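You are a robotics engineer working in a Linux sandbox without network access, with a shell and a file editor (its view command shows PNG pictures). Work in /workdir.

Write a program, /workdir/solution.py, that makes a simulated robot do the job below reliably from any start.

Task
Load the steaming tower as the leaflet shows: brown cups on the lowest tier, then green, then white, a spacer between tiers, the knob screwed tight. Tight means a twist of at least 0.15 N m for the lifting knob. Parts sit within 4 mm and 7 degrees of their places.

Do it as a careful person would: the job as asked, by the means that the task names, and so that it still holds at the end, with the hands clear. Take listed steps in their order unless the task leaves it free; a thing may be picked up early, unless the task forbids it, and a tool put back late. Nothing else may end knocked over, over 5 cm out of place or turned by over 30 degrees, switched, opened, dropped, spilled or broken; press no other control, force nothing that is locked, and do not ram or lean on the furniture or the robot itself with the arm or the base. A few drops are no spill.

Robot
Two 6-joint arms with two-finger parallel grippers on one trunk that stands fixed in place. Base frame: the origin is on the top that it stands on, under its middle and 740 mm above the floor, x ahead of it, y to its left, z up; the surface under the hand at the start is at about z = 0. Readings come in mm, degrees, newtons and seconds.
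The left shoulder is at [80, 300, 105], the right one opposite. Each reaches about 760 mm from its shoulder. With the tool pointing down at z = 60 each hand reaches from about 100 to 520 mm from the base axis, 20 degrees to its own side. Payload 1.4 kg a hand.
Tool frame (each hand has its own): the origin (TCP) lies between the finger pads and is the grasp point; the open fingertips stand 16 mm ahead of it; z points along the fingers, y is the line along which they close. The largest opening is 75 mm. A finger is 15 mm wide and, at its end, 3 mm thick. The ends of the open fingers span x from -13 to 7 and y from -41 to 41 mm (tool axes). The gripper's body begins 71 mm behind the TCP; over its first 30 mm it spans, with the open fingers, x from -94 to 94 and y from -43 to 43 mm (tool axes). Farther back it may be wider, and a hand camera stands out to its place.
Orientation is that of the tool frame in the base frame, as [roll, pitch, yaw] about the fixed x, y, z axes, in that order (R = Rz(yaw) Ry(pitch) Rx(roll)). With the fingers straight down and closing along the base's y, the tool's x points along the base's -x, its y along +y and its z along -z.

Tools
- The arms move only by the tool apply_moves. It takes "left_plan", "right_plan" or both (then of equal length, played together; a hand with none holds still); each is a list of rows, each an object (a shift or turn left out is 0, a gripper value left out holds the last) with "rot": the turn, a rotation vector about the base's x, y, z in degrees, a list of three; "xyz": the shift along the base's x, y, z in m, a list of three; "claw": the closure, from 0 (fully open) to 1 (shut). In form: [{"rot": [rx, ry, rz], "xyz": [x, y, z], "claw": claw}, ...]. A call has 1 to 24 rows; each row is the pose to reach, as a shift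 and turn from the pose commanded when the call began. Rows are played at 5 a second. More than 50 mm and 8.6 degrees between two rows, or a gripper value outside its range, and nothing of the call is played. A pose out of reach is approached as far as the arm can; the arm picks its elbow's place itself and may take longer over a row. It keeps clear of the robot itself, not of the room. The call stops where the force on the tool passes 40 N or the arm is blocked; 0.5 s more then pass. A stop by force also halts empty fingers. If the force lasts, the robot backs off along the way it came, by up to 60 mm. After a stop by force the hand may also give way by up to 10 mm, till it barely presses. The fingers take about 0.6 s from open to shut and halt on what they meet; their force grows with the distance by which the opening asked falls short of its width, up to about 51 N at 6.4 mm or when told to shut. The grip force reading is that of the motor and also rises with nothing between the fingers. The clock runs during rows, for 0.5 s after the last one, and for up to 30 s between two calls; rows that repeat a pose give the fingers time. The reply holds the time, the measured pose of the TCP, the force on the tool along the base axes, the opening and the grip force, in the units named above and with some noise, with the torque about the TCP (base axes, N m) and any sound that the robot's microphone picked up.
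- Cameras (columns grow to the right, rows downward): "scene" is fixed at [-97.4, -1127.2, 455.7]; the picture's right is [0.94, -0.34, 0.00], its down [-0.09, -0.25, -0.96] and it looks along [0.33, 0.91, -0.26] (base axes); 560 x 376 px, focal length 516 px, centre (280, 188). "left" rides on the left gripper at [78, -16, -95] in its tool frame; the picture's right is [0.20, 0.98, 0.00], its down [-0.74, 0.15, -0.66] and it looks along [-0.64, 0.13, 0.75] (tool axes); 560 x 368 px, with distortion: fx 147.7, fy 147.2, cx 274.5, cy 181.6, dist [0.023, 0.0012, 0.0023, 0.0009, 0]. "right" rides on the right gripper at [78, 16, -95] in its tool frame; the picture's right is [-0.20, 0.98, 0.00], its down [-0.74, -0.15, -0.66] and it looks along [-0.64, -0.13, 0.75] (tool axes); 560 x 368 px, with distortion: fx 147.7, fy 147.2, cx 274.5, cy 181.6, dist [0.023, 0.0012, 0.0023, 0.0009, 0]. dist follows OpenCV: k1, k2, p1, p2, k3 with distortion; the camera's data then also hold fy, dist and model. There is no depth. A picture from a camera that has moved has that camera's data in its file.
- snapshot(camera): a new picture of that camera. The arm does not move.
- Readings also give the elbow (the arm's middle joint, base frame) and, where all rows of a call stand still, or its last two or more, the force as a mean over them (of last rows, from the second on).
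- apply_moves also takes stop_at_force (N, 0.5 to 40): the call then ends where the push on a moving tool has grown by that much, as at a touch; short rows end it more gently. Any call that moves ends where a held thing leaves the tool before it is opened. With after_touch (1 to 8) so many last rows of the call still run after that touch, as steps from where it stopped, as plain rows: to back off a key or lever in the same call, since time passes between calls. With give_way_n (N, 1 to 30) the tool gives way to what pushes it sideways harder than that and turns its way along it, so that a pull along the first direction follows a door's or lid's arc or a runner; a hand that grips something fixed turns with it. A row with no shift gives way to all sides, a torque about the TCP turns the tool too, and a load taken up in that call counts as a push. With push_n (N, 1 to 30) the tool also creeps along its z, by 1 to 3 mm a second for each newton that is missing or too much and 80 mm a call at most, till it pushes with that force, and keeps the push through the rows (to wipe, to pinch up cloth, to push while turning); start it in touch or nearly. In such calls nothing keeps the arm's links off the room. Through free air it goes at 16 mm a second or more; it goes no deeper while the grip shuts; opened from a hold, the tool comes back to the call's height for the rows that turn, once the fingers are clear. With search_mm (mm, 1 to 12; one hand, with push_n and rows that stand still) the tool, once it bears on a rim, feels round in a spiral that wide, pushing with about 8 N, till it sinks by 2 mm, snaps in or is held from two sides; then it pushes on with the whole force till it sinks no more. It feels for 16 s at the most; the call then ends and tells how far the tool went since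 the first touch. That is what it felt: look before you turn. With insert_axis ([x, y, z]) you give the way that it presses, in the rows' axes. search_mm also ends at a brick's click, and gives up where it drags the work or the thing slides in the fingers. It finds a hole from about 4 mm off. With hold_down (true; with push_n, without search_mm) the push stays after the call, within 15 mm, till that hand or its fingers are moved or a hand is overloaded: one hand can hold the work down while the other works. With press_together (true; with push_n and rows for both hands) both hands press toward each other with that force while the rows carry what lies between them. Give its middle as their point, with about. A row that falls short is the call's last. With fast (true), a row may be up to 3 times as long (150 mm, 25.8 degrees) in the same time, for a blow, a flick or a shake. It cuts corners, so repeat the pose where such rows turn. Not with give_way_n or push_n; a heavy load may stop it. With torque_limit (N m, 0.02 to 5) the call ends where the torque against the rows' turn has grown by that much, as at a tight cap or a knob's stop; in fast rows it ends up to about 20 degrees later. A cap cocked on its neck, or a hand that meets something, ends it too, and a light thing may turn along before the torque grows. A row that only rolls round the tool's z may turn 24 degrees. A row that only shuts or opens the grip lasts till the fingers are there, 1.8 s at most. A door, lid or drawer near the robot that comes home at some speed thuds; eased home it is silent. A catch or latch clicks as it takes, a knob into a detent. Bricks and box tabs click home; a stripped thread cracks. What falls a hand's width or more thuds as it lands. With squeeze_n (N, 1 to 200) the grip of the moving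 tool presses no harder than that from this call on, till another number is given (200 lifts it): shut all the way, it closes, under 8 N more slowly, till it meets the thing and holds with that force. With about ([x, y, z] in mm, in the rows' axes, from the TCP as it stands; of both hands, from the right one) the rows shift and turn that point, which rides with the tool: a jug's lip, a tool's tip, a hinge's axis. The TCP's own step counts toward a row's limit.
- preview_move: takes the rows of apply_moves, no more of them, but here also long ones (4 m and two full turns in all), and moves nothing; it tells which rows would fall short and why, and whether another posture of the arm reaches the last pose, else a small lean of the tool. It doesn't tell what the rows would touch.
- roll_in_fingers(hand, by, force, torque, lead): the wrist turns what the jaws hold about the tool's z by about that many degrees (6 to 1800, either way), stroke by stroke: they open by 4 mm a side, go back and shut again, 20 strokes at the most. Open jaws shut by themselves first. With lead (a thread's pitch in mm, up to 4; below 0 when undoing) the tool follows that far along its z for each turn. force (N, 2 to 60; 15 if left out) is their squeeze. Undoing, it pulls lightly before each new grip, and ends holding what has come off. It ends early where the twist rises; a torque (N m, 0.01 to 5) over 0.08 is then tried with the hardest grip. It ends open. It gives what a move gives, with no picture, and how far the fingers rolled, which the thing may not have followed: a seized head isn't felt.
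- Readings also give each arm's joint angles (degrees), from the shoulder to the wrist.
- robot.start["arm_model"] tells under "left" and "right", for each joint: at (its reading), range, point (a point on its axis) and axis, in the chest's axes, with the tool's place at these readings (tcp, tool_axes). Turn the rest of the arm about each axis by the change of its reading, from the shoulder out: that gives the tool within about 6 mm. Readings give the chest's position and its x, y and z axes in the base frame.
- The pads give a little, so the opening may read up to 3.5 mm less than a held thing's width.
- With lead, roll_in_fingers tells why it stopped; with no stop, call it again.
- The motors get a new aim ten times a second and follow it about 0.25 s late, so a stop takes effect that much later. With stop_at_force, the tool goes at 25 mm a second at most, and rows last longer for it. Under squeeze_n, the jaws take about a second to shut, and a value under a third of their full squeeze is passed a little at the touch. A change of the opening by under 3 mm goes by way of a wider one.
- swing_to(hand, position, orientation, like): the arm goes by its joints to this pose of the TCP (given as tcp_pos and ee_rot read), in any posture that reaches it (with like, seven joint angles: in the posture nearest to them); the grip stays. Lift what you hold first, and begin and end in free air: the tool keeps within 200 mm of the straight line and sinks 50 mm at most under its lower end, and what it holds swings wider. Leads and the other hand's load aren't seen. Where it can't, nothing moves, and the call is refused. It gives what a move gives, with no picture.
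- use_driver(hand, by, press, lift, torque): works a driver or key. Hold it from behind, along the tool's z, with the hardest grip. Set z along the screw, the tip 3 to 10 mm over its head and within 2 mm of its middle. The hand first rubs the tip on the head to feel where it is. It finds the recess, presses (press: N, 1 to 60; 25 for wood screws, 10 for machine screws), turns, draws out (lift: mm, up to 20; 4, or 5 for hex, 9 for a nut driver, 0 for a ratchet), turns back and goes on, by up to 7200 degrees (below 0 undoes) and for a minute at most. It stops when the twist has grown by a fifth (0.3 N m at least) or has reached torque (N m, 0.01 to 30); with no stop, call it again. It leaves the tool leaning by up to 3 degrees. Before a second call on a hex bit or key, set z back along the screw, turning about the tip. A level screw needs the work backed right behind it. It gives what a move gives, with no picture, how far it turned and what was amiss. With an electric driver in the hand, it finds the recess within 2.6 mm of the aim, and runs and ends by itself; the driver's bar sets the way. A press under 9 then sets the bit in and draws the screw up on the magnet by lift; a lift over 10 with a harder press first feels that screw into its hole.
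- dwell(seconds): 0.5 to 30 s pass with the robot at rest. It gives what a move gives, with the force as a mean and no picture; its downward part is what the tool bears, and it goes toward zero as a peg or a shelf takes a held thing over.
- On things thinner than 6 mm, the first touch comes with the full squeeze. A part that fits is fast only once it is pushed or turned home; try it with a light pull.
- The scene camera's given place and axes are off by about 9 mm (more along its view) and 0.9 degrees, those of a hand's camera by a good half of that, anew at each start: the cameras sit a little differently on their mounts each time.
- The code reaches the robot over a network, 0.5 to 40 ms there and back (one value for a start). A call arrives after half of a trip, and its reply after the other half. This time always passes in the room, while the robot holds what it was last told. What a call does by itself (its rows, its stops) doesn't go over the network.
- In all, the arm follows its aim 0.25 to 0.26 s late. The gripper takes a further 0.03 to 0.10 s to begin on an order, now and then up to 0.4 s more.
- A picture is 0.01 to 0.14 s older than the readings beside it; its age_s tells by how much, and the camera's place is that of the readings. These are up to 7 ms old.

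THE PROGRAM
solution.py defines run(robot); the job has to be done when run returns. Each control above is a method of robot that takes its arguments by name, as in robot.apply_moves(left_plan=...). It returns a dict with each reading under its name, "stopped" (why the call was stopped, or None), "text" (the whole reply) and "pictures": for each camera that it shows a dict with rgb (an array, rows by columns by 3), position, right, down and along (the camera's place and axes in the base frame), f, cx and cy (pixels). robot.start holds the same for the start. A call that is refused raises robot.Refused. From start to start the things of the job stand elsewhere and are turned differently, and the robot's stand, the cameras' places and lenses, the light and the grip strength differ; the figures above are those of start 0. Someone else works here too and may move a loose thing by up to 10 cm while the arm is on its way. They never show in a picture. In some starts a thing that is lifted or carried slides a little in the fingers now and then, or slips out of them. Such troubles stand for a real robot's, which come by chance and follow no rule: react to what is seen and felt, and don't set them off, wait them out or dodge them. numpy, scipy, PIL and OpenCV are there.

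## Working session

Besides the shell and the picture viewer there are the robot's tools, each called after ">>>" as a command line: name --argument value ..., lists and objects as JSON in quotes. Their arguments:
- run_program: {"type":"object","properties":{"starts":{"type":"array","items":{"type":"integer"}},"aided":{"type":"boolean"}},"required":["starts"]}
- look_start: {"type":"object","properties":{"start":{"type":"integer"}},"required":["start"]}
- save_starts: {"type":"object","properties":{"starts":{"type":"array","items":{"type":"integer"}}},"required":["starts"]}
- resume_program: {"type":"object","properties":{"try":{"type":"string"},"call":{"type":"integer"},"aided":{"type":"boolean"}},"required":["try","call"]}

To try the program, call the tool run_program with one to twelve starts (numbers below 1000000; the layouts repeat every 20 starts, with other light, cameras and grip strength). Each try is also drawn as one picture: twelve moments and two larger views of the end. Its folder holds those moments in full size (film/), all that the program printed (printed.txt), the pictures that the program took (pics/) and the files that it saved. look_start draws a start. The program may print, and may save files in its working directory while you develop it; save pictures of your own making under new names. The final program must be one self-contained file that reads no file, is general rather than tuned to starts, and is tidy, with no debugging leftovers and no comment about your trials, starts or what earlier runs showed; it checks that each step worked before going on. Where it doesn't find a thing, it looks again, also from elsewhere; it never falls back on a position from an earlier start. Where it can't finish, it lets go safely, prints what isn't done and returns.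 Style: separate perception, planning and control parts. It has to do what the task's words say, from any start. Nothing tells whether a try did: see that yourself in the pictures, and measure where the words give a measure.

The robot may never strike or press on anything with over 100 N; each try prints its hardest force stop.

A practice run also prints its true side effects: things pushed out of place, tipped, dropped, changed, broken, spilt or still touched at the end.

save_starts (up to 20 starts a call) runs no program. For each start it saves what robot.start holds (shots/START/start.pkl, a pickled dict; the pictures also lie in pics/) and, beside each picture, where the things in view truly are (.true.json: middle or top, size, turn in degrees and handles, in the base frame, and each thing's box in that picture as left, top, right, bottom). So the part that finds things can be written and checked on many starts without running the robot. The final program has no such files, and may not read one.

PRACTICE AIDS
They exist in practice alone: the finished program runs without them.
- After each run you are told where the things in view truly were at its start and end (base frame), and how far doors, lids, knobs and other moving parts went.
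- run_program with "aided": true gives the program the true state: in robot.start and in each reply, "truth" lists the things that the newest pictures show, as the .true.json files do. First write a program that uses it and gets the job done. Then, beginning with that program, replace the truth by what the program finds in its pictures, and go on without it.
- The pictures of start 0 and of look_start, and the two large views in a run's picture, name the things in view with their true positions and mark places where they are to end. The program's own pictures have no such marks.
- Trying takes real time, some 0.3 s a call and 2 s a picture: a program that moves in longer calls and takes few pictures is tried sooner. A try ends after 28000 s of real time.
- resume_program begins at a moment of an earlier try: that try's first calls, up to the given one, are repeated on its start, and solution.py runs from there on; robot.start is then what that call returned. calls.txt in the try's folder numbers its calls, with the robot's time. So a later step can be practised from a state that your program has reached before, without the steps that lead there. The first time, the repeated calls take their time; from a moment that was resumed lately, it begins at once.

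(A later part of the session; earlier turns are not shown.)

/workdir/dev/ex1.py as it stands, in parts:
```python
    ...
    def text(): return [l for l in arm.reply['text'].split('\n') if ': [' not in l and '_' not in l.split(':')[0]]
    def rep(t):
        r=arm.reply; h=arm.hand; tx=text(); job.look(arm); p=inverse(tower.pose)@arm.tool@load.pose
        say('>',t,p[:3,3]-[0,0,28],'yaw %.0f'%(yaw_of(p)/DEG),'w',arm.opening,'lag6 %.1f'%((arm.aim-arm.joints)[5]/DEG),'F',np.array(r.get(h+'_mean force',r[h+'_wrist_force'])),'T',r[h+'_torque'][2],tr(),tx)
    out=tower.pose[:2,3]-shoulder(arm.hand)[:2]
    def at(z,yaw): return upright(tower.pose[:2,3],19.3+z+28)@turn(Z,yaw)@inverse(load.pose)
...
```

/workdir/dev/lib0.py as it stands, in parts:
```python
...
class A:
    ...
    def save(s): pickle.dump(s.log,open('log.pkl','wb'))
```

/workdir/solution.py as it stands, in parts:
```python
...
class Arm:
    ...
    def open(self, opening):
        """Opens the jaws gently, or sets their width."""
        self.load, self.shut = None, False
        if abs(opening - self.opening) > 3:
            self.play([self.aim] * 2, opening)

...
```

>>> run_program --starts '[300,301,302,303,304,305,306,307,308,309,310,311]'

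```text
start 300: the program ran to its end; ended at 1060 s after 682 calls; force stops 0; side effects: none; picture: runs/024_start300/film.png
truly, at the start (base frame, mm): tower base middle [234.0, 51.0, 66.0], turned 90.0 degrees; bean cake cup middle [333.0, -291.0, 13.0], turned 136.0 degrees; bean cake cup middle [212.0, -85.0, 13.0], turned -82.0 degrees; bean cake cup middle [499.0, -180.0, 13.0], turned 20.0 degrees; bean cake cup middle [417.0, -182.0, 13.0], turned -121.0 degrees; tier spacer middle [351.0, 104.0, 13.0], turned -79.0 degrees; cup tier middle [428.0, 238.0, 9.0], turned -79.0 degrees; pandan cake cup middle [175.0, -285.0, 13.0], turned 3.0 degrees; pandan cake cup middle [497.0, -88.0, 13.0], turned 9.0 degrees; pandan cake cup middle [335.0, -180.0, 13.0], turned 98.0 degrees; pandan cake cup middle [578.0, -240.0, 13.0], turned 85.0 degrees; tier spacer middle [236.0, 261.0, 13.0], turned -76.0 degrees; cup tier middle [207.0, 411.0, 9.0], turned 1.0 degrees; shrimp cake cup middle [450.0, -306.0, 13.0], turned -63.0 degrees; shrimp cake cup middle [375.0, -14.0, 13.0], turned 58.0 degrees; shrimp cake cup middle [195.0, -178.0, 13.0], turned -4.0 degrees
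truly, at the end (base frame, mm): tower base middle [234.0, 51.0, 66.0], turned 90.0 degrees; cup tier middle [234.0, 51.0, 67.0], turned -90.0 degrees; cup tier middle [234.0, 51.0, 110.0], turned -89.0 degrees; shrimp cake cup middle [235.0, 2.0, 106.0], turned -2.0 degrees; shrimp cake cup middle [234.0, 100.0, 106.0], turned -24.0 degrees; shrimp cake cup middle [284.0, 51.0, 106.0], turned -93.0 degrees; shrimp cake cup middle [184.0, 51.0, 106.0], turned -152.0 degrees; lifting knob middle [234.0, 51.0, 133.0], turned -167.0 degrees; long slat middle [347.0, -482.0, 17.0], turned 0.0 degrees; long slat middle [351.0, -434.0, 17.0], turned 1.0 degrees; long slat middle [343.0, -530.0, 17.0], turned -1.0 degrees; end slat middle [333.0, -380.0, 15.0], turned 0.0 degrees; mould board middle [333.0, -700.0, 13.0], turned -90.0 degrees; folded orange t-shirt middle [266.0, 805.0, 31.0], turned -89.0 degrees; folded orange t-shirt middle [258.0, 797.0, 10.0], turned -91.0 degrees
The tower is loaded and its knob is tight.

start 301: the program ran to its end; ended at 1053 s after 697 calls; force stops 0; side effects: none; picture: runs/024_start301/film.png
truly, at the start (base frame, mm): tower base middle [303.0, -155.0, 66.0], turned -91.0 degrees; bean cake cup middle [335.0, -467.0, 13.0], turned 145.0 degrees; bean cake cup middle [173.0, -255.0, 13.0], turned -102.0 degrees; bean cake cup middle [501.0, -377.0, 13.0], turned 2.0 degrees; bean cake cup middle [417.0, -382.0, 13.0], turned -121.0 degrees; tier spacer middle [308.0, -8.0, 13.0], turned -63.0 degrees; cup tier middle [437.0, 49.0, 9.0], turned -80.0 degrees; pandan cake cup middle [201.0, -448.0, 13.0], turned 29.0 degrees; pandan cake cup middle [499.0, -297.0, 13.0], turned -27.0 degrees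; pandan cake cup middle [329.0, -382.0, 13.0], turned 94.0 degrees; pandan cake cup middle [515.0, -488.0, 13.0], turned 31.0 degrees; tier spacer middle [220.0, -37.0, 13.0], turned -100.0 degrees; cup tier middle [198.0, 160.0, 9.0], turned -97.0 degrees; shrimp cake cup middle [423.0, -468.0, 13.0], turned -71.0 degrees; shrimp cake cup middle [335.0, -297.0, 13.0], turned 51.0 degrees; shrimp cake cup middle [201.0, -342.0, 13.0], turned -96.0 degrees
truly, at the end (base frame, mm): tower base middle [303.0, -156.0, 66.0], turned -92.0 degrees; bean cake cup middle [253.0, -154.0, 20.0], turned 32.0 degrees; bean cake cup middle [305.0, -105.0, 20.0], turned -66.0 degrees; cup tier middle [303.0, -156.0, 110.0], turned -93.0 degrees; pandan cake cup middle [304.0, -105.0, 63.0], turned 110.0 degrees; pandan cake cup middle [253.0, -155.0, 63.0], turned 131.0 degrees; cup tier middle [303.0, -156.0, 67.0], turned 179.0 degrees; shrimp cake cup middle [352.0, -159.0, 106.0], turned -20.0 degrees; shrimp cake cup middle [253.0, -153.0, 106.0], turned -154.0 degrees; shrimp cake cup middle [301.0, -205.0, 106.0], turned -16.0 degrees; shrimp cake cup middle [306.0, -106.0, 106.0], turned -148.0 degrees; lifting knob middle [303.0, -156.0, 133.0], turned -158.0 degrees; folded orange t-shirt middle [266.0, 605.0, 31.0], turned -89.0 degrees; folded orange t-shirt middle [258.0, 597.0, 10.0], turned -91.0 degrees; end slat middle [333.0, -580.0, 15.0], turned 0.0 degrees; long slat middle [351.0, -634.0, 17.0], turned 1.0 degrees
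The tower is loaded and its knob is tight.

start 302: the program ran to its end; ended at 1050 s after 685 calls; force stops 0; side effects: none; picture: runs/024_start302/film.png
truly, at the start (base frame, mm): tower base middle [212.0, -154.0, 66.0], turned 93.0 degrees; bean cake cup middle [335.0, -467.0, 13.0], turned 145.0 degrees; bean cake cup middle [353.0, -199.0, 13.0], turned -99.0 degrees; bean cake cup middle [499.0, -380.0, 13.0], turned 20.0 degrees; bean cake cup middle [417.0, -382.0, 13.0], turned -121.0 degrees; cup tier middle [401.0, -35.0, 9.0], turned -92.0 degrees; pandan cake cup middle [147.0, -453.0, 13.0], turned -25.0 degrees; pandan cake cup middle [499.0, -297.0, 13.0], turned -27.0 degrees; pandan cake cup middle [337.0, -387.0, 13.0], turned 95.0 degrees; pandan cake cup middle [512.0, -508.0, 13.0], turned 87.0 degrees; tier spacer middle [180.0, 33.0, 13.0], turned -82.0 degrees; cup tier middle [423.0, 208.0, 9.0], turned 31.0 degrees; shrimp cake cup middle [428.0, -493.0, 13.0], turned -56.0 degrees; shrimp cake cup middle [252.0, -291.0, 13.0], turned 31.0 degrees; shrimp cake cup middle [159.0, -365.0, 13.0], turned -72.0 degrees; shrimp cake cup middle [345.0, -293.0, 13.0], turned 172.0 degrees
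truly, at the end (base frame, mm): tower base middle [212.0, -155.0, 66.0], turned 92.0 degrees; bean cake cup middle [209.0, -105.0, 20.0], turned 180.0 degrees; bean cake cup middle [161.0, -158.0, 20.0], turned 16.0 degrees; cup tier middle [211.0, -155.0, 67.0], turned -88.0 degrees; pandan cake cup middle [209.0, -106.0, 63.0], turned 103.0 degrees; pandan cake cup middle [161.0, -156.0, 63.0], turned 141.0 degrees; pandan cake cup middle [260.0, -153.0, 63.0], turned 29.0 degrees; tier spacer middle [211.0, -155.0, 89.0], turned -111.0 degrees; cup tier middle [212.0, -155.0, 110.0], turned 5.0 degrees; shrimp cake cup middle [216.0, -205.0, 106.0], turned 16.0 degrees; shrimp cake cup middle [207.0, -106.0, 106.0], turned -159.0 degrees; shrimp cake cup middle [161.0, -159.0, 106.0], turned 59.0 degrees; shrimp cake cup middle [261.0, -151.0, 106.0], turned -154.0 degrees; lifting knob middle [212.0, -155.0, 133.0], turned -87.0 degrees; end slat middle [333.0, -580.0, 15.0], turned 0.0 degrees; long slat middle [351.0, -634.0, 17.0], turned 1.0 degrees
Step 8: the green cup is not where it was.
The tower is loaded and its knob is tight.

start 303: the program ran to its end; ended at 1089 s after 733 calls; force stops 0; side effects: none; picture: runs/024_start303/film.png
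truly, at the start (base frame, mm): tower base middle [322.0, -53.0, 66.0], turned -89.0 degrees; bean cake cup middle [335.0, -367.0, 13.0], turned 145.0 degrees; bean cake cup middle [190.0, -188.0, 13.0], turned -107.0 degrees; bean cake cup middle [499.0, -280.0, 13.0], turned 20.0 degrees; bean cake cup middle [417.0, -282.0, 13.0], turned -121.0 degrees; tier spacer middle [216.0, 72.0, 13.0], turned -56.0 degrees; cup tier middle [408.0, 151.0, 9.0], turned -73.0 degrees; pandan cake cup middle [149.0, -346.0, 13.0], turned -9.0 degrees; pandan cake cup middle [499.0, -197.0, 13.0], turned -27.0 degrees; pandan cake cup middle [335.0, -280.0, 13.0], turned 98.0 degrees; pandan cake cup middle [532.0, -390.0, 13.0], turned 44.0 degrees; tier spacer middle [258.0, 148.0, 13.0], turned -55.0 degrees; cup tier middle [293.0, 367.0, 9.0], turned 2.0 degrees; shrimp cake cup middle [424.0, -400.0, 13.0], turned -98.0 degrees; shrimp cake cup middle [335.0, -197.0, 13.0], turned 51.0 degrees; shrimp cake cup middle [245.0, -304.0, 13.0], turned -44.0 degrees
truly, at the end (base frame, mm): tower base middle [321.0, -53.0, 66.0], turned -90.0 degrees; cup tier middle [321.0, -54.0, 67.0], turned -90.0 degrees; pandan cake cup middle [321.0, -5.0, 63.0], turned 100.0 degrees; pandan cake cup middle [270.0, -54.0, 63.0], turned -167.0 degrees; cup tier middle [321.0, -54.0, 110.0], turned 0.0 degrees; shrimp cake cup middle [322.0, -103.0, 106.0], turned -32.0 degrees; shrimp cake cup middle [370.0, -55.0, 106.0], turned 21.0 degrees; shrimp cake cup middle [271.0, -54.0, 106.0], turned 8.0 degrees; shrimp cake cup middle [321.0, -4.0, 106.0], turned 139.0 degrees; lifting knob middle [321.0, -53.0, 133.0], turned -124.0 degrees; end slat middle [333.0, -480.0, 15.0],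 turned 0.0 degrees; long slat middle [351.0, -534.0, 17.0], turned 1.0 degrees; long slat middle [347.0, -582.0, 17.0], turned 0.0 degrees; long slat middle [343.0, -630.0, 17.0], turned -1.0 degrees; folded orange t-shirt middle [266.0, 705.0, 31.0], turned -89.0 degrees; folded orange t-shirt middle [258.0, 697.0, 10.0], turned -91.0 degrees
Step 6: the tier is not where it was.
Step 10: the hand does not get to its place.
Step 12: the tier is not where it was.
The tower is loaded and its knob is tight.

start 304: the program ran to its end; ended at 1095 s after 728 calls; force stops 0; side effects: none; picture: runs/024_start304/film.png
truly, at the start (base frame, mm): tower base middle [331.0, -53.0, 66.0], turned -93.0 degrees; bean cake cup middle [335.0, -367.0, 13.0], turned 145.0 degrees; bean cake cup middle [143.0, -109.0, 13.0], turned -54.0 degrees; bean cake cup middle [508.0, -284.0, 13.0], turned 7.0 degrees; bean cake cup middle [423.0, -283.0, 13.0], turned -113.0 degrees; tier spacer middle [206.0, 73.0, 13.0], turned -64.0 degrees; cup tier middle [380.0, 152.0, 9.0], turned -101.0 degrees; pandan cake cup middle [166.0, -354.0, 13.0], turned -8.0 degrees; pandan cake cup middle [499.0, -197.0, 13.0], turned -27.0 degrees; pandan cake cup middle [338.0, -280.0, 13.0], turned 99.0 degrees; pandan cake cup middle [588.0, -354.0, 13.0], turned 84.0 degrees; tier spacer middle [138.0, 98.0, 13.0], turned -103.0 degrees; cup tier middle [299.0, 384.0, 9.0], turned -139.0 degrees; shrimp cake cup middle [484.0, -383.0, 13.0], turned -89.0 degrees; shrimp cake cup middle [296.0, -194.0, 13.0], turned 60.0 degrees; shrimp cake cup middle [201.0, -200.0, 13.0], turned -66.0 degrees
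truly, at the end (base frame, mm): tower base middle [331.0, -53.0, 66.0], turned -93.0 degrees; bean cake cup middle [281.0, -51.0, 20.0], turned -3.0 degrees; cup tier middle [330.0, -53.0, 67.0], turned -93.0 degrees; pandan cake cup middle [280.0, -51.0, 63.0], turned 80.0 degrees; pandan cake cup middle [332.0, -4.0, 63.0], turned -165.0 degrees; pandan cake cup middle [327.0, -102.0, 63.0], turned 155.0 degrees; tier spacer middle [330.0, -53.0, 89.0], turned -137.0 degrees; cup tier middle [330.0, -53.0, 110.0], turned 176.0 degrees; shrimp cake cup middle [335.0, -4.0, 106.0], turned -33.0 degrees; shrimp cake cup middle [379.0, -56.0, 106.0], turned -109.0 degrees; shrimp cake cup middle [326.0, -104.0, 106.0], turned -25.0 degrees; shrimp cake cup middle [279.0, -50.0, 106.0], turned -143.0 degrees; lifting knob middle [331.0, -53.0, 133.0], turned 169.0 degrees; end slat middle [333.0, -480.0, 15.0], turned 0.0 degrees; long slat middle [351.0, -534.0, 17.0], turned 1.0 degrees; long slat middle [347.0, -582.0, 17.0], turned 0.0 degrees
The tower is loaded and its knob is tight.

start 305: the program ran to its end; ended at 1139 s after 743 calls; force stops 0; side effects: none; picture: runs/024_start305/film.png
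truly, at the start (base frame, mm): tower base middle [329.0, 152.0, 66.0], turned -87.0 degrees; bean cake cup middle [335.0, -204.0, 13.0], turned 153.0 degrees; bean cake cup middle [142.0, 51.0, 13.0], turned -118.0 degrees; bean cake cup middle [514.0, -86.0, 13.0], turned 166.0 degrees; bean cake cup middle [417.0, -82.0, 13.0], turned -121.0 degrees; tier spacer middle [185.0, 269.0, 13.0], turned -127.0 degrees; cup tier middle [438.0, 350.0, 9.0], turned -78.0 degrees; pandan cake cup middle [135.0, -175.0, 13.0], turned 15.0 degrees; pandan cake cup middle [499.0, 3.0, 13.0], turned -27.0 degrees; pandan cake cup middle [336.0, -84.0, 13.0], turned 96.0 degrees; pandan cake cup middle [502.0, -195.0, 13.0], turned 66.0 degrees; tier spacer middle [297.0, 292.0, 13.0], turned -99.0 degrees; cup tier middle [206.0, 516.0, 9.0], turned -107.0 degrees; shrimp cake cup middle [417.0, -165.0, 13.0], turned -74.0 degrees; shrimp cake cup middle [336.0, 5.0, 13.0], turned -21.0 degrees; shrimp cake cup middle [132.0, -68.0, 13.0], turned -69.0 degrees
truly, at the end (base frame, mm): tower base middle [328.0, 152.0, 66.0], turned -87.0 degrees; cup tier middle [328.0, 153.0, 110.0], turned -87.0 degrees; pandan cake cup middle [277.0, 151.0, 63.0], turned -4.0 degrees; cup tier middle [328.0, 153.0, 67.0], turned -178.0 degrees; shrimp cake cup middle [331.0, 103.0, 106.0], turned -112.0 degrees; shrimp cake cup middle [378.0, 155.0, 106.0], turned -11.0 degrees; shrimp cake cup middle [278.0, 150.0, 106.0], turned -96.0 degrees; shrimp cake cup middle [326.0, 202.0, 106.0], turned -63.0 degrees; lifting knob middle [328.0, 152.0, 133.0], turned -37.0 degrees; long slat middle [343.0, -430.0, 17.0], turned -1.0 degrees; long slat middle [347.0, -382.0, 17.0], turned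 0.0 degrees; mould board middle [333.0, -600.0, 13.0], turned -90.0 degrees; long slat middle [351.0, -334.0, 17.0], turned 1.0 degrees; end slat middle [333.0, -280.0, 15.0], turned 0.0 degrees; cross slat middle [328.0, -770.0, 15.0], turned 1.0 degrees; cross slat middle [325.0, -816.0, 15.0], turned 0.0 degrees
Step 1: the brown cup has left the fingers.
Step 5: the spacer has left the fingers.
The tower is loaded and its knob is tight.

start 306: the program ran to its end; ended at 1115 s after 702 calls; force stops 0; side effects: none; picture: runs/024_start306/film.png
truly, at the start (base frame, mm): tower base middle [183.0, 142.0, 66.0], turned 88.0 degrees; bean cake cup middle [335.0, -167.0, 13.0], turned 145.0 degrees; bean cake cup middle [499.0, -80.0, 13.0], turned 20.0 degrees; bean cake cup middle [417.0, -82.0, 13.0], turned -121.0 degrees; cup tier middle [394.0, 301.0, 9.0], turned -70.0 degrees; pandan cake cup middle [194.0, -168.0, 13.0], turned -9.0 degrees; pandan cake cup middle [499.0, 3.0, 13.0], turned -27.0 degrees; pandan cake cup middle [335.0, -79.0, 13.0], turned 99.0 degrees; pandan cake cup middle [540.0, -202.0, 13.0], turned -168.0 degrees; tier spacer middle [203.0, 256.0, 13.0], turned -115.0 degrees; cup tier middle [211.0, 519.0, 9.0], turned -123.0 degrees; shrimp cake cup middle [430.0, -201.0, 13.0], turned -58.0 degrees; shrimp cake cup middle [369.0, 85.0, 13.0], turned 74.0 degrees; shrimp cake cup middle [215.0, -71.0, 13.0], turned -23.0 degrees; shrimp cake cup middle [418.0, -1.0, 13.0], turned -179.0 degrees; lifting knob middle [468.0, 98.0, 14.0], turned -93.0 degrees
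truly, at the end (base frame, mm): tower base middle [183.0, 142.0, 66.0], turned 88.0 degrees; bean cake cup middle [180.0, 92.0, 20.0], turned 86.0 degrees; bean cake cup middle [232.0, 140.0, 20.0], turned 63.0 degrees; cup tier middle [183.0, 142.0, 67.0], turned -94.0 degrees; pandan cake cup middle [232.0, 137.0, 63.0], turned -1.0 degrees; pandan cake cup middle [179.0, 93.0, 63.0], turned -89.0 degrees; cup tier middle [183.0, 142.0, 110.0], turned 176.0 degrees; shrimp cake cup middle [178.0, 92.0, 106.0], turned 111.0 degrees; shrimp cake cup middle [233.0, 138.0, 106.0], turned 70.0 degrees; shrimp cake cup middle [134.0, 145.0, 106.0], turned -11.0 degrees; shrimp cake cup middle [187.0, 193.0, 106.0], turned 64.0 degrees; lifting knob middle [183.0, 142.0, 133.0], turned 180.0 degrees; long slat middle [343.0, -430.0, 17.0], turned -1.0 degrees; long slat middle [347.0, -382.0, 17.0], turned 0.0 degrees; mould board middle [333.0, -600.0, 13.0], turned -90.0 degrees; long slat middle [351.0, -334.0, 17.0], turned 1.0 degrees
Step 10: the green cup is not seen on its seat.
The tower is loaded and its knob is tight.

start 307: the program ran to its end; ended at 1021 s after 674 calls; force stops 0; side effects: none; picture: runs/024_start307/film.png
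truly, at the start (base frame, mm): tower base middle [351.0, -160.0, 66.0], turned -89.0 degrees; bean cake cup middle [335.0, -467.0, 13.0], turned 145.0 degrees; bean cake cup middle [202.0, -238.0, 13.0], turned -98.0 degrees; bean cake cup middle [499.0, -380.0, 13.0], turned 20.0 degrees; bean cake cup middle [417.0, -382.0, 13.0], turned -121.0 degrees; tier spacer middle [186.0, -71.0, 13.0], turned -68.0 degrees; cup tier middle [433.0, 49.0, 9.0], turned -82.0 degrees; pandan cake cup middle [246.0, -500.0, 13.0], turned -29.0 degrees; pandan cake cup middle [499.0, -297.0, 13.0], turned -27.0 degrees; pandan cake cup middle [337.0, -378.0, 13.0], turned 89.0 degrees; pandan cake cup middle [595.0, -425.0, 13.0], turned 50.0 degrees; tier spacer middle [225.0, -17.0, 13.0], turned -99.0 degrees; cup tier middle [267.0, 172.0, 9.0], turned -141.0 degrees; shrimp cake cup middle [508.0, -461.0, 13.0], turned -86.0 degrees; shrimp cake cup middle [335.0, -297.0, 13.0], turned 51.0 degrees; shrimp cake cup middle [202.0, -320.0, 13.0], turned -38.0 degrees
truly, at the end (base frame, mm): tower base middle [348.0, -163.0, 66.0], turned -90.0 degrees; bean cake cup middle [349.0, -212.0, 20.0], turned 152.0 degrees; bean cake cup middle [299.0, -163.0, 20.0], turned -53.0 degrees; bean cake cup middle [348.0, -113.0, 20.0], turned 154.0 degrees; cup tier middle [348.0, -163.0, 67.0], turned -90.0 degrees; pandan cake cup middle [347.0, -114.0, 63.0], turned 59.0 degrees; pandan cake cup middle [297.0, -164.0, 63.0], turned 133.0 degrees; cup tier middle [348.0, -163.0, 110.0], turned 180.0 degrees; shrimp cake cup middle [298.0, -163.0, 106.0], turned 71.0 degrees; shrimp cake cup middle [398.0, -164.0, 106.0], turned 35.0 degrees; shrimp cake cup middle [347.0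, -114.0, 106.0], turned 28.0 degrees; shrimp cake cup middle [347.0, -213.0, 106.0], turned -153.0 degrees; lifting knob middle [348.0, -163.0, 133.0], turned 136.0 degrees; folded orange t-shirt middle [266.0, 605.0, 31.0], turned -89.0 degrees; folded orange t-shirt middle [258.0, 597.0, 10.0], turned -91.0 degrees; end slat middle [333.0, -580.0, 15.0], turned 0.0 degrees
Step 1: the brown cup is not seen on its seat.
The tower is loaded and its knob is tight.

start 308: the program ran to its end; ended at 1117 s after 726 calls; force stops 0; side effects: none; picture: runs/024_start308/film.png
truly, at the start (base frame, mm): tower base middle [284.0, 146.0, 66.0], turned -90.0 degrees; bean cake cup middle [334.0, -173.0, 13.0], turned 146.0 degrees; bean cake cup middle [201.0, 11.0, 13.0], turned -97.0 degrees; bean cake cup middle [525.0, -90.0, 13.0], turned 7.0 degrees; bean cake cup middle [417.0, -82.0, 13.0], turned -121.0 degrees; tier spacer middle [288.0, 316.0, 13.0], turned -100.0 degrees; cup tier middle [443.0, 342.0, 9.0], turned -85.0 degrees; pandan cake cup middle [235.0, -167.0, 13.0], turned -1.0 degrees; pandan cake cup middle [500.0, -7.0, 13.0], turned -12.0 degrees; pandan cake cup middle [335.0, -80.0, 13.0], turned 98.0 degrees; pandan cake cup middle [566.0, -195.0, 13.0], turned 150.0 degrees; tier spacer middle [154.0, 206.0, 13.0], turned 165.0 degrees; cup tier middle [193.0, 510.0, 9.0], turned -79.0 degrees; shrimp cake cup middle [459.0, -164.0, 13.0], turned -100.0 degrees; shrimp cake cup middle [335.0, 3.0, 13.0], turned 51.0 degrees; shrimp cake cup middle [218.0, -81.0, 13.0], turned -48.0 degrees
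truly, at the end (base frame, mm): tower base middle [284.0, 146.0, 66.0], turned -95.0 degrees; bean cake cup middle [278.0, 96.0, 20.0], turned 66.0 degrees; cup tier middle [284.0, 146.0, 67.0], turned -94.0 degrees; pandan cake cup middle [234.0, 148.0, 63.0], turned -152.0 degrees; pandan cake cup middle [281.0, 97.0, 63.0], turned -161.0 degrees; cup tier middle [283.0, 146.0, 110.0], turned 176.0 degrees; shrimp cake cup middle [280.0, 96.0, 106.0], turned -96.0 degrees; shrimp cake cup middle [333.0, 143.0, 106.0], turned 47.0 degrees; shrimp cake cup middle [288.0, 196.0, 106.0], turned -14.0 degrees; shrimp cake cup middle [234.0, 151.0, 106.0], turned 70.0 degrees; lifting knob middle [284.0, 146.0, 133.0], turned -88.0 degrees; long slat middle [343.0, -430.0, 17.0], turned -1.0 degrees; long slat middle [347.0, -382.0, 17.0], turned 0.0 degrees; mould board middle [333.0, -600.0, 13.0], turned -90.0 degrees; long slat middle [351.0, -334.0, 17.0], turned 1.0 degrees; end slat middle [333.0, -280.0, 15.0], turned 0.0 degrees
Step 1: the brown cup is not where it was.
Step 10: no clear way was found.
The tower is loaded and its knob is tight.

start 309: the program ran to its end; ended at 1143 s after 729 calls; force stops 0; side effects: none; picture: runs/024_start309/film.png
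truly, at the start (base frame, mm): tower base middle [300.0, 138.0, 66.0], turned -89.0 degrees; bean cake cup middle [334.0, -186.0, 13.0], turned 117.0 degrees; bean cake cup middle [253.0, 5.0, 13.0], turned -90.0 degrees; bean cake cup middle [519.0, -84.0, 13.0], turned 2.0 degrees; bean cake cup middle [417.0, -82.0, 13.0], turned -121.0 degrees; tier spacer middle [159.0, 218.0, 13.0], turned -95.0 degrees; cup tier middle [430.0, 341.0, 9.0], turned -80.0 degrees; pandan cake cup middle [236.0, -194.0, 13.0], turned 23.0 degrees; pandan cake cup middle [443.0, 86.0, 13.0], turned 4.0 degrees; pandan cake cup middle [338.0, -98.0, 13.0], turned 93.0 degrees; tier spacer middle [215.0, 293.0, 13.0], turned -62.0 degrees; cup tier middle [200.0, 475.0, 9.0], turned -139.0 degrees; shrimp cake cup middle [438.0, -198.0, 13.0], turned -81.0 degrees; shrimp cake cup middle [335.0, 3.0, 13.0], turned 51.0 degrees; shrimp cake cup middle [236.0, -73.0, 13.0], turned -173.0 degrees; shrimp cake cup middle [475.0, 7.0, 13.0], turned 176.0 degrees
truly, at the end (base frame, mm): tower base middle [300.0, 139.0, 66.0], turned -89.0 degrees; bean cake cup middle [300.0, 88.0, 20.0], turned 36.0 degrees; bean cake cup middle [249.0, 137.0, 20.0], turned 47.0 degrees; cup tier middle [299.0, 139.0, 67.0], turned -90.0 degrees; pandan cake cup middle [301.0, 89.0, 63.0], turned -65.0 degrees; pandan cake cup middle [348.0, 139.0, 63.0], turned -125.0 degrees; pandan cake cup middle [248.0, 139.0, 63.0], turned 107.0 degrees; cup tier middle [300.0, 139.0, 110.0], turned -179.0 degrees; shrimp cake cup middle [300.0, 90.0, 106.0], turned 18.0 degrees; shrimp cake cup middle [351.0, 139.0, 106.0], turned 52.0 degrees; shrimp cake cup middle [300.0, 190.0, 106.0], turned -135.0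 degrees; shrimp cake cup middle [251.0, 138.0, 106.0], turned -56.0 degrees; lifting knob middle [300.0, 139.0, 133.0], turned -39.0 degrees; long slat middle [343.0, -430.0, 17.0], turned -1.0 degrees; long slat middle [347.0, -382.0, 17.0], turned 0.0 degrees; mould board middle [333.0, -600.0, 13.0], turned -90.0 degrees
Step 7: the green cup is not where it was.
The tower is loaded and its knob is tight.

start 310: the program ran to its end; ended at 1151 s after 779 calls; force stops 0; side effects: none; picture: runs/024_start310/film.png
truly, at the start (base frame, mm): tower base middle [247.0, -51.0, 66.0], turned -1.0 degrees; bean cake cup middle [334.0, -385.0, 13.0], turned 129.0 degrees; bean cake cup middle [220.0, -183.0, 13.0], turned -90.0 degrees; bean cake cup middle [538.0, -294.0, 13.0], turned 25.0 degrees; bean cake cup middle [446.0, -282.0, 13.0], turned -113.0 degrees; tier spacer middle [378.0, -57.0, 13.0], turned -107.0 degrees; cup tier middle [438.0, 150.0, 9.0], turned -78.0 degrees; pandan cake cup middle [499.0, -197.0, 13.0], turned -27.0 degrees; pandan cake cup middle [351.0, -283.0, 13.0], turned 92.0 degrees; pandan cake cup middle [539.0, -412.0, 13.0], turned -157.0 degrees; tier spacer middle [232.0, 121.0, 13.0], turned -104.0 degrees; cup tier middle [234.0, 308.0, 9.0], turned -112.0 degrees; shrimp cake cup middle [429.0, -393.0, 13.0], turned -84.0 degrees; shrimp cake cup middle [300.0, -192.0, 13.0], turned 53.0 degrees; shrimp cake cup middle [179.0, -302.0, 13.0], turned -50.0 degrees; shrimp cake cup middle [387.0, -134.0, 13.0], turned -165.0 degrees
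truly, at the end (base frame, mm): tower base middle [247.0, -51.0, 66.0], turned -1.0 degrees; cup tier middle [247.0, -51.0, 67.0], turned -90.0 degrees; pandan cake cup middle [196.0, -51.0, 63.0], turned 23.0 degrees; pandan cake cup middle [247.0, 0.0, 63.0], turned 144.0 degrees; pandan cake cup middle [296.0, -53.0, 63.0], turned -80.0 degrees; cup tier middle [247.0, -51.0, 110.0], turned 179.0 degrees; shrimp cake cup middle [248.0, -2.0, 106.0], turned -17.0 degrees; shrimp cake cup middle [246.0, -101.0, 106.0], turned -164.0 degrees; shrimp cake cup middle [198.0, -50.0, 106.0], turned 39.0 degrees; shrimp cake cup middle [297.0, -52.0, 106.0], turned 164.0 degrees; lifting knob middle [247.0, -51.0, 133.0], turned -139.0 degrees; end slat middle [333.0, -480.0, 15.0], turned 0.0 degrees; long slat middle [351.0, -534.0, 17.0], turned 1.0 degrees; long slat middle [347.0, -582.0, 17.0], turned 0.0 degrees; long slat middle [343.0, -630.0, 17.0], turned -1.0 degrees; folded orange t-shirt middle [266.0, 705.0, 31.0], turned -89.0 degrees
Step 10: the green cup has left the fingers.
Step 16: the white cup has left the fingers.
Step 16: the white cup has left the fingers.
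The tower is loaded and its knob is tight.

start 311: the program ran to its end; ended at 1054 s after 711 calls; force stops 0; side effects: none; picture: runs/024_start311/film.png
truly, at the start (base frame, mm): tower base middle [300.0, 5.0, 66.0], turned -91.0 degrees; bean cake cup middle [334.0, -324.0, 13.0], turned 149.0 degrees; bean cake cup middle [166.0, -79.0, 13.0], turned -57.0 degrees; bean cake cup middle [506.0, -238.0, 13.0], turned 8.0 degrees; bean cake cup middle [417.0, -232.0, 13.0], turned -121.0 degrees; tier spacer middle [135.0, 13.0, 13.0], turned -59.0 degrees; cup tier middle [438.0, 200.0, 9.0], turned -78.0 degrees; pandan cake cup middle [225.0, -353.0, 13.0], turned -10.0 degrees; pandan cake cup middle [499.0, -147.0, 13.0], turned -27.0 degrees; pandan cake cup middle [335.0, -230.0, 13.0], turned 98.0 degrees; pandan cake cup middle [504.0, -333.0, 13.0], turned 73.0 degrees; cup tier middle [234.0, 338.0, 9.0], turned -98.0 degrees; shrimp cake cup middle [417.0, -315.0, 13.0], turned -74.0 degrees; shrimp cake cup middle [302.0, -152.0, 13.0], turned 80.0 degrees; shrimp cake cup middle [169.0, -247.0, 13.0], turned -20.0 degrees; shrimp cake cup middle [387.0, -140.0, 13.0], turned -161.0 degrees
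truly, at the end (base frame, mm): tower base middle [300.0, 5.0, 66.0], turned -91.0 degrees; bean cake cup middle [251.0, 6.0, 20.0], turned -10.0 degrees; cup tier middle [300.0, 5.0, 67.0], turned -92.0 degrees; pandan cake cup middle [349.0, 4.0, 63.0], turned 24.0 degrees; pandan cake cup middle [249.0, 7.0, 63.0], turned 103.0 degrees; pandan cake cup middle [301.0, 53.0, 63.0], turned 138.0 degrees; cup tier middle [300.0, 4.0, 110.0], turned -93.0 degrees; shrimp cake cup middle [296.0, -46.0, 106.0], turned -32.0 degrees; shrimp cake cup middle [251.0, 8.0, 106.0], turned 152.0 degrees; shrimp cake cup middle [350.0, 1.0, 106.0], turned -75.0 degrees; shrimp cake cup middle [302.0, 53.0, 106.0], turned 114.0 degrees; lifting knob middle [300.0, 5.0, 133.0], turned -98.0 degrees; end slat middle [333.0, -430.0, 15.0], turned 0.0 degrees; long slat middle [351.0, -484.0, 17.0], turned 1.0 degrees; long slat middle [347.0, -532.0, 17.0], turned 0.0 degrees; long slat middle [343.0, -580.0, 17.0], turned -1.0 degrees
The tower is loaded and its knob is tight.
```

View /workdir/runs/024_start310/film.png

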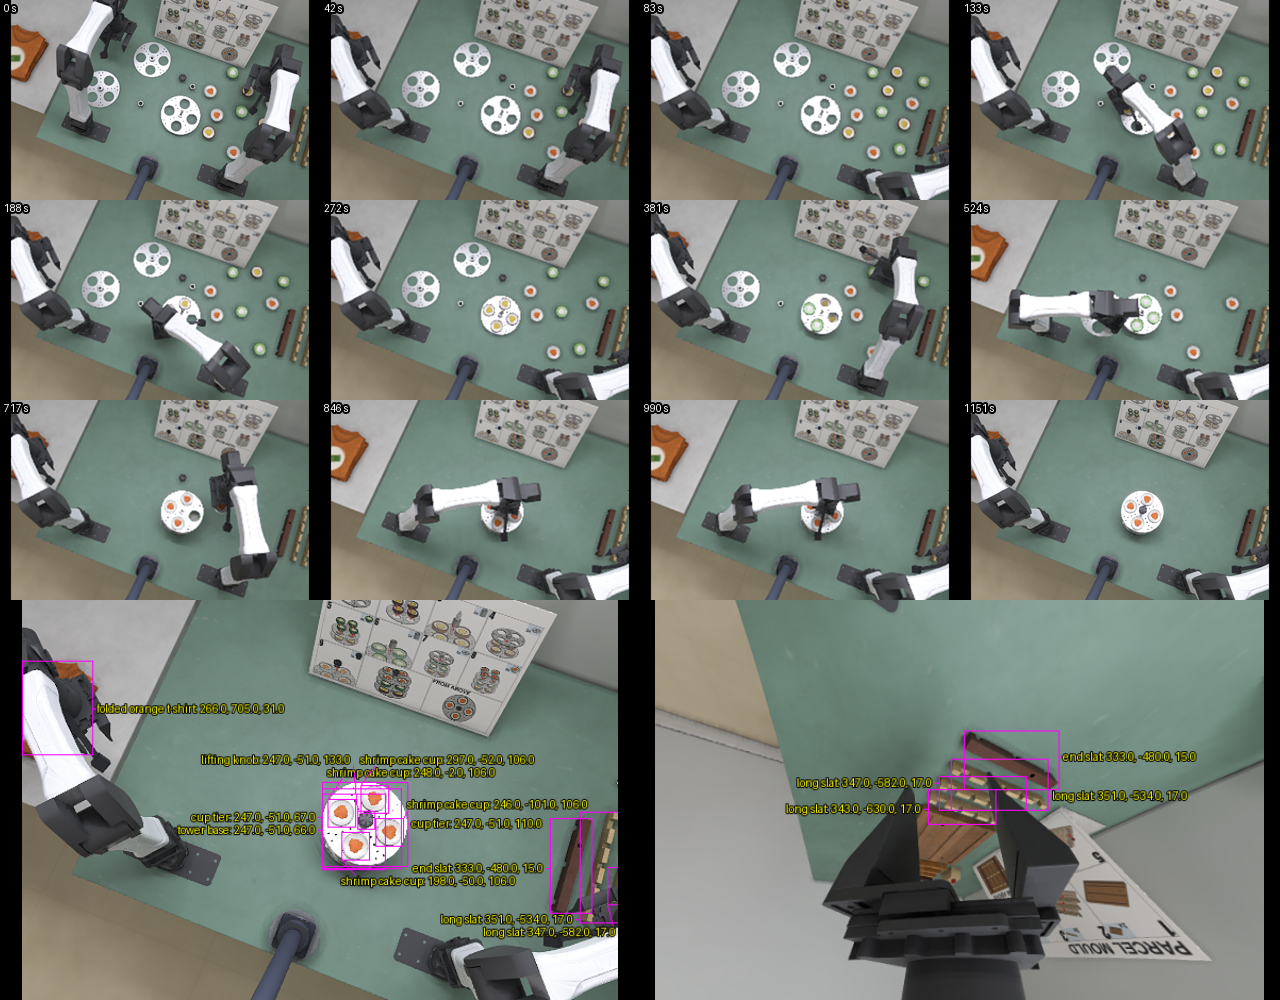

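```bash
cd /workdir; cp solution.py dev/build_024.py; ls runs/024_start310 runs/024_start310/film; ls runs/024_start310/pics | wc -l; ls runs/024_start310/pics | tail -8; tail -12 runs/024_start310/calls.txt | cut -c1-400
```

```text
runs/024_start310:
calls.txt
film
film.png
pics
printed.txt
solution.py

runs/024_start310/film:
00_0s.png
01_42s.png
02_83s.png
03_133s.png
04_188s.png
05_272s.png
06_381s.png
07_524s.png
08_717s.png
09_846s.png
10_990s.png
11_1151s.png
438
814_left.json
814_left.png
827_left.json
827_left.png
829_left.json
829_left.png
831_left.json
831_left.png
768 1134.7 s apply_moves
769 1136.2 s apply_moves
770 1137.5 s apply_moves
771 1138.8 s apply_moves
772 1139.5 s swing_to
773 1139.6 s snapshot
774 1141.1 s apply_moves
775 1141.1 s snapshot
776 1142.3 s apply_moves
777 1142.3 s snapshot
778 1147.3 s apply_moves
779 1151.2 s apply_moves
```

```bash
cd /workdir; python - <<'E'
import glob
from PIL import Image, ImageDraw
ims=[]
for s in range(300,312):
    f=sorted(glob.glob(f'runs/024_start{s}/film/*.png'))[-1]
    im=Image.open(f).convert('RGB'); print(s,im.size)
    im=im.resize((500,int(500*im.size[1]/im.size[0]))); ImageDraw.Draw(im).text((4,4),str(s),fill='red'); ims.append(im)
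w,h=ims[0].size
M=Image.new('RGB',(3*w,4*h))
for i,im in enumerate(ims): M.paste(im,((i%3)*w,(i//3)*h))
M.save('dev/ends_024.png')
E
grep -n "TIGHT\|roll_in_fingers\|torque" solution.py
```

```text
300 (640, 400)
301 (640, 400)
302 (640, 400)
303 (640, 400)
304 (640, 400)
305 (640, 400)
306 (640, 400)
307 (640, 400)
308 (640, 400)
309 (640, 400)
310 (640, 400)
311 (640, 400)
112:TIGHT = 0.15    # N m beyond what it takes to turn the loose knob
170:def gravity_torques(joints):
202:        true = joints + offset + self.play(lag, nudge) + give * gravity_torques(joints)
216:        return joints - give * gravity_torques(joints - give * gravity_torques(joints))
1793:        friction = self.FRICTION + 0.14 * abs(gravity_torques(joints) + burden)
1889:            twists.append((self.reply[f"{self.hand}_torque"][2] + (self.STIFFNESS * (self.aim - self.joints))[5]) / 2)
1891:            return grown[-1] > 1.5 * TIGHT or grown.min() > TIGHT
```

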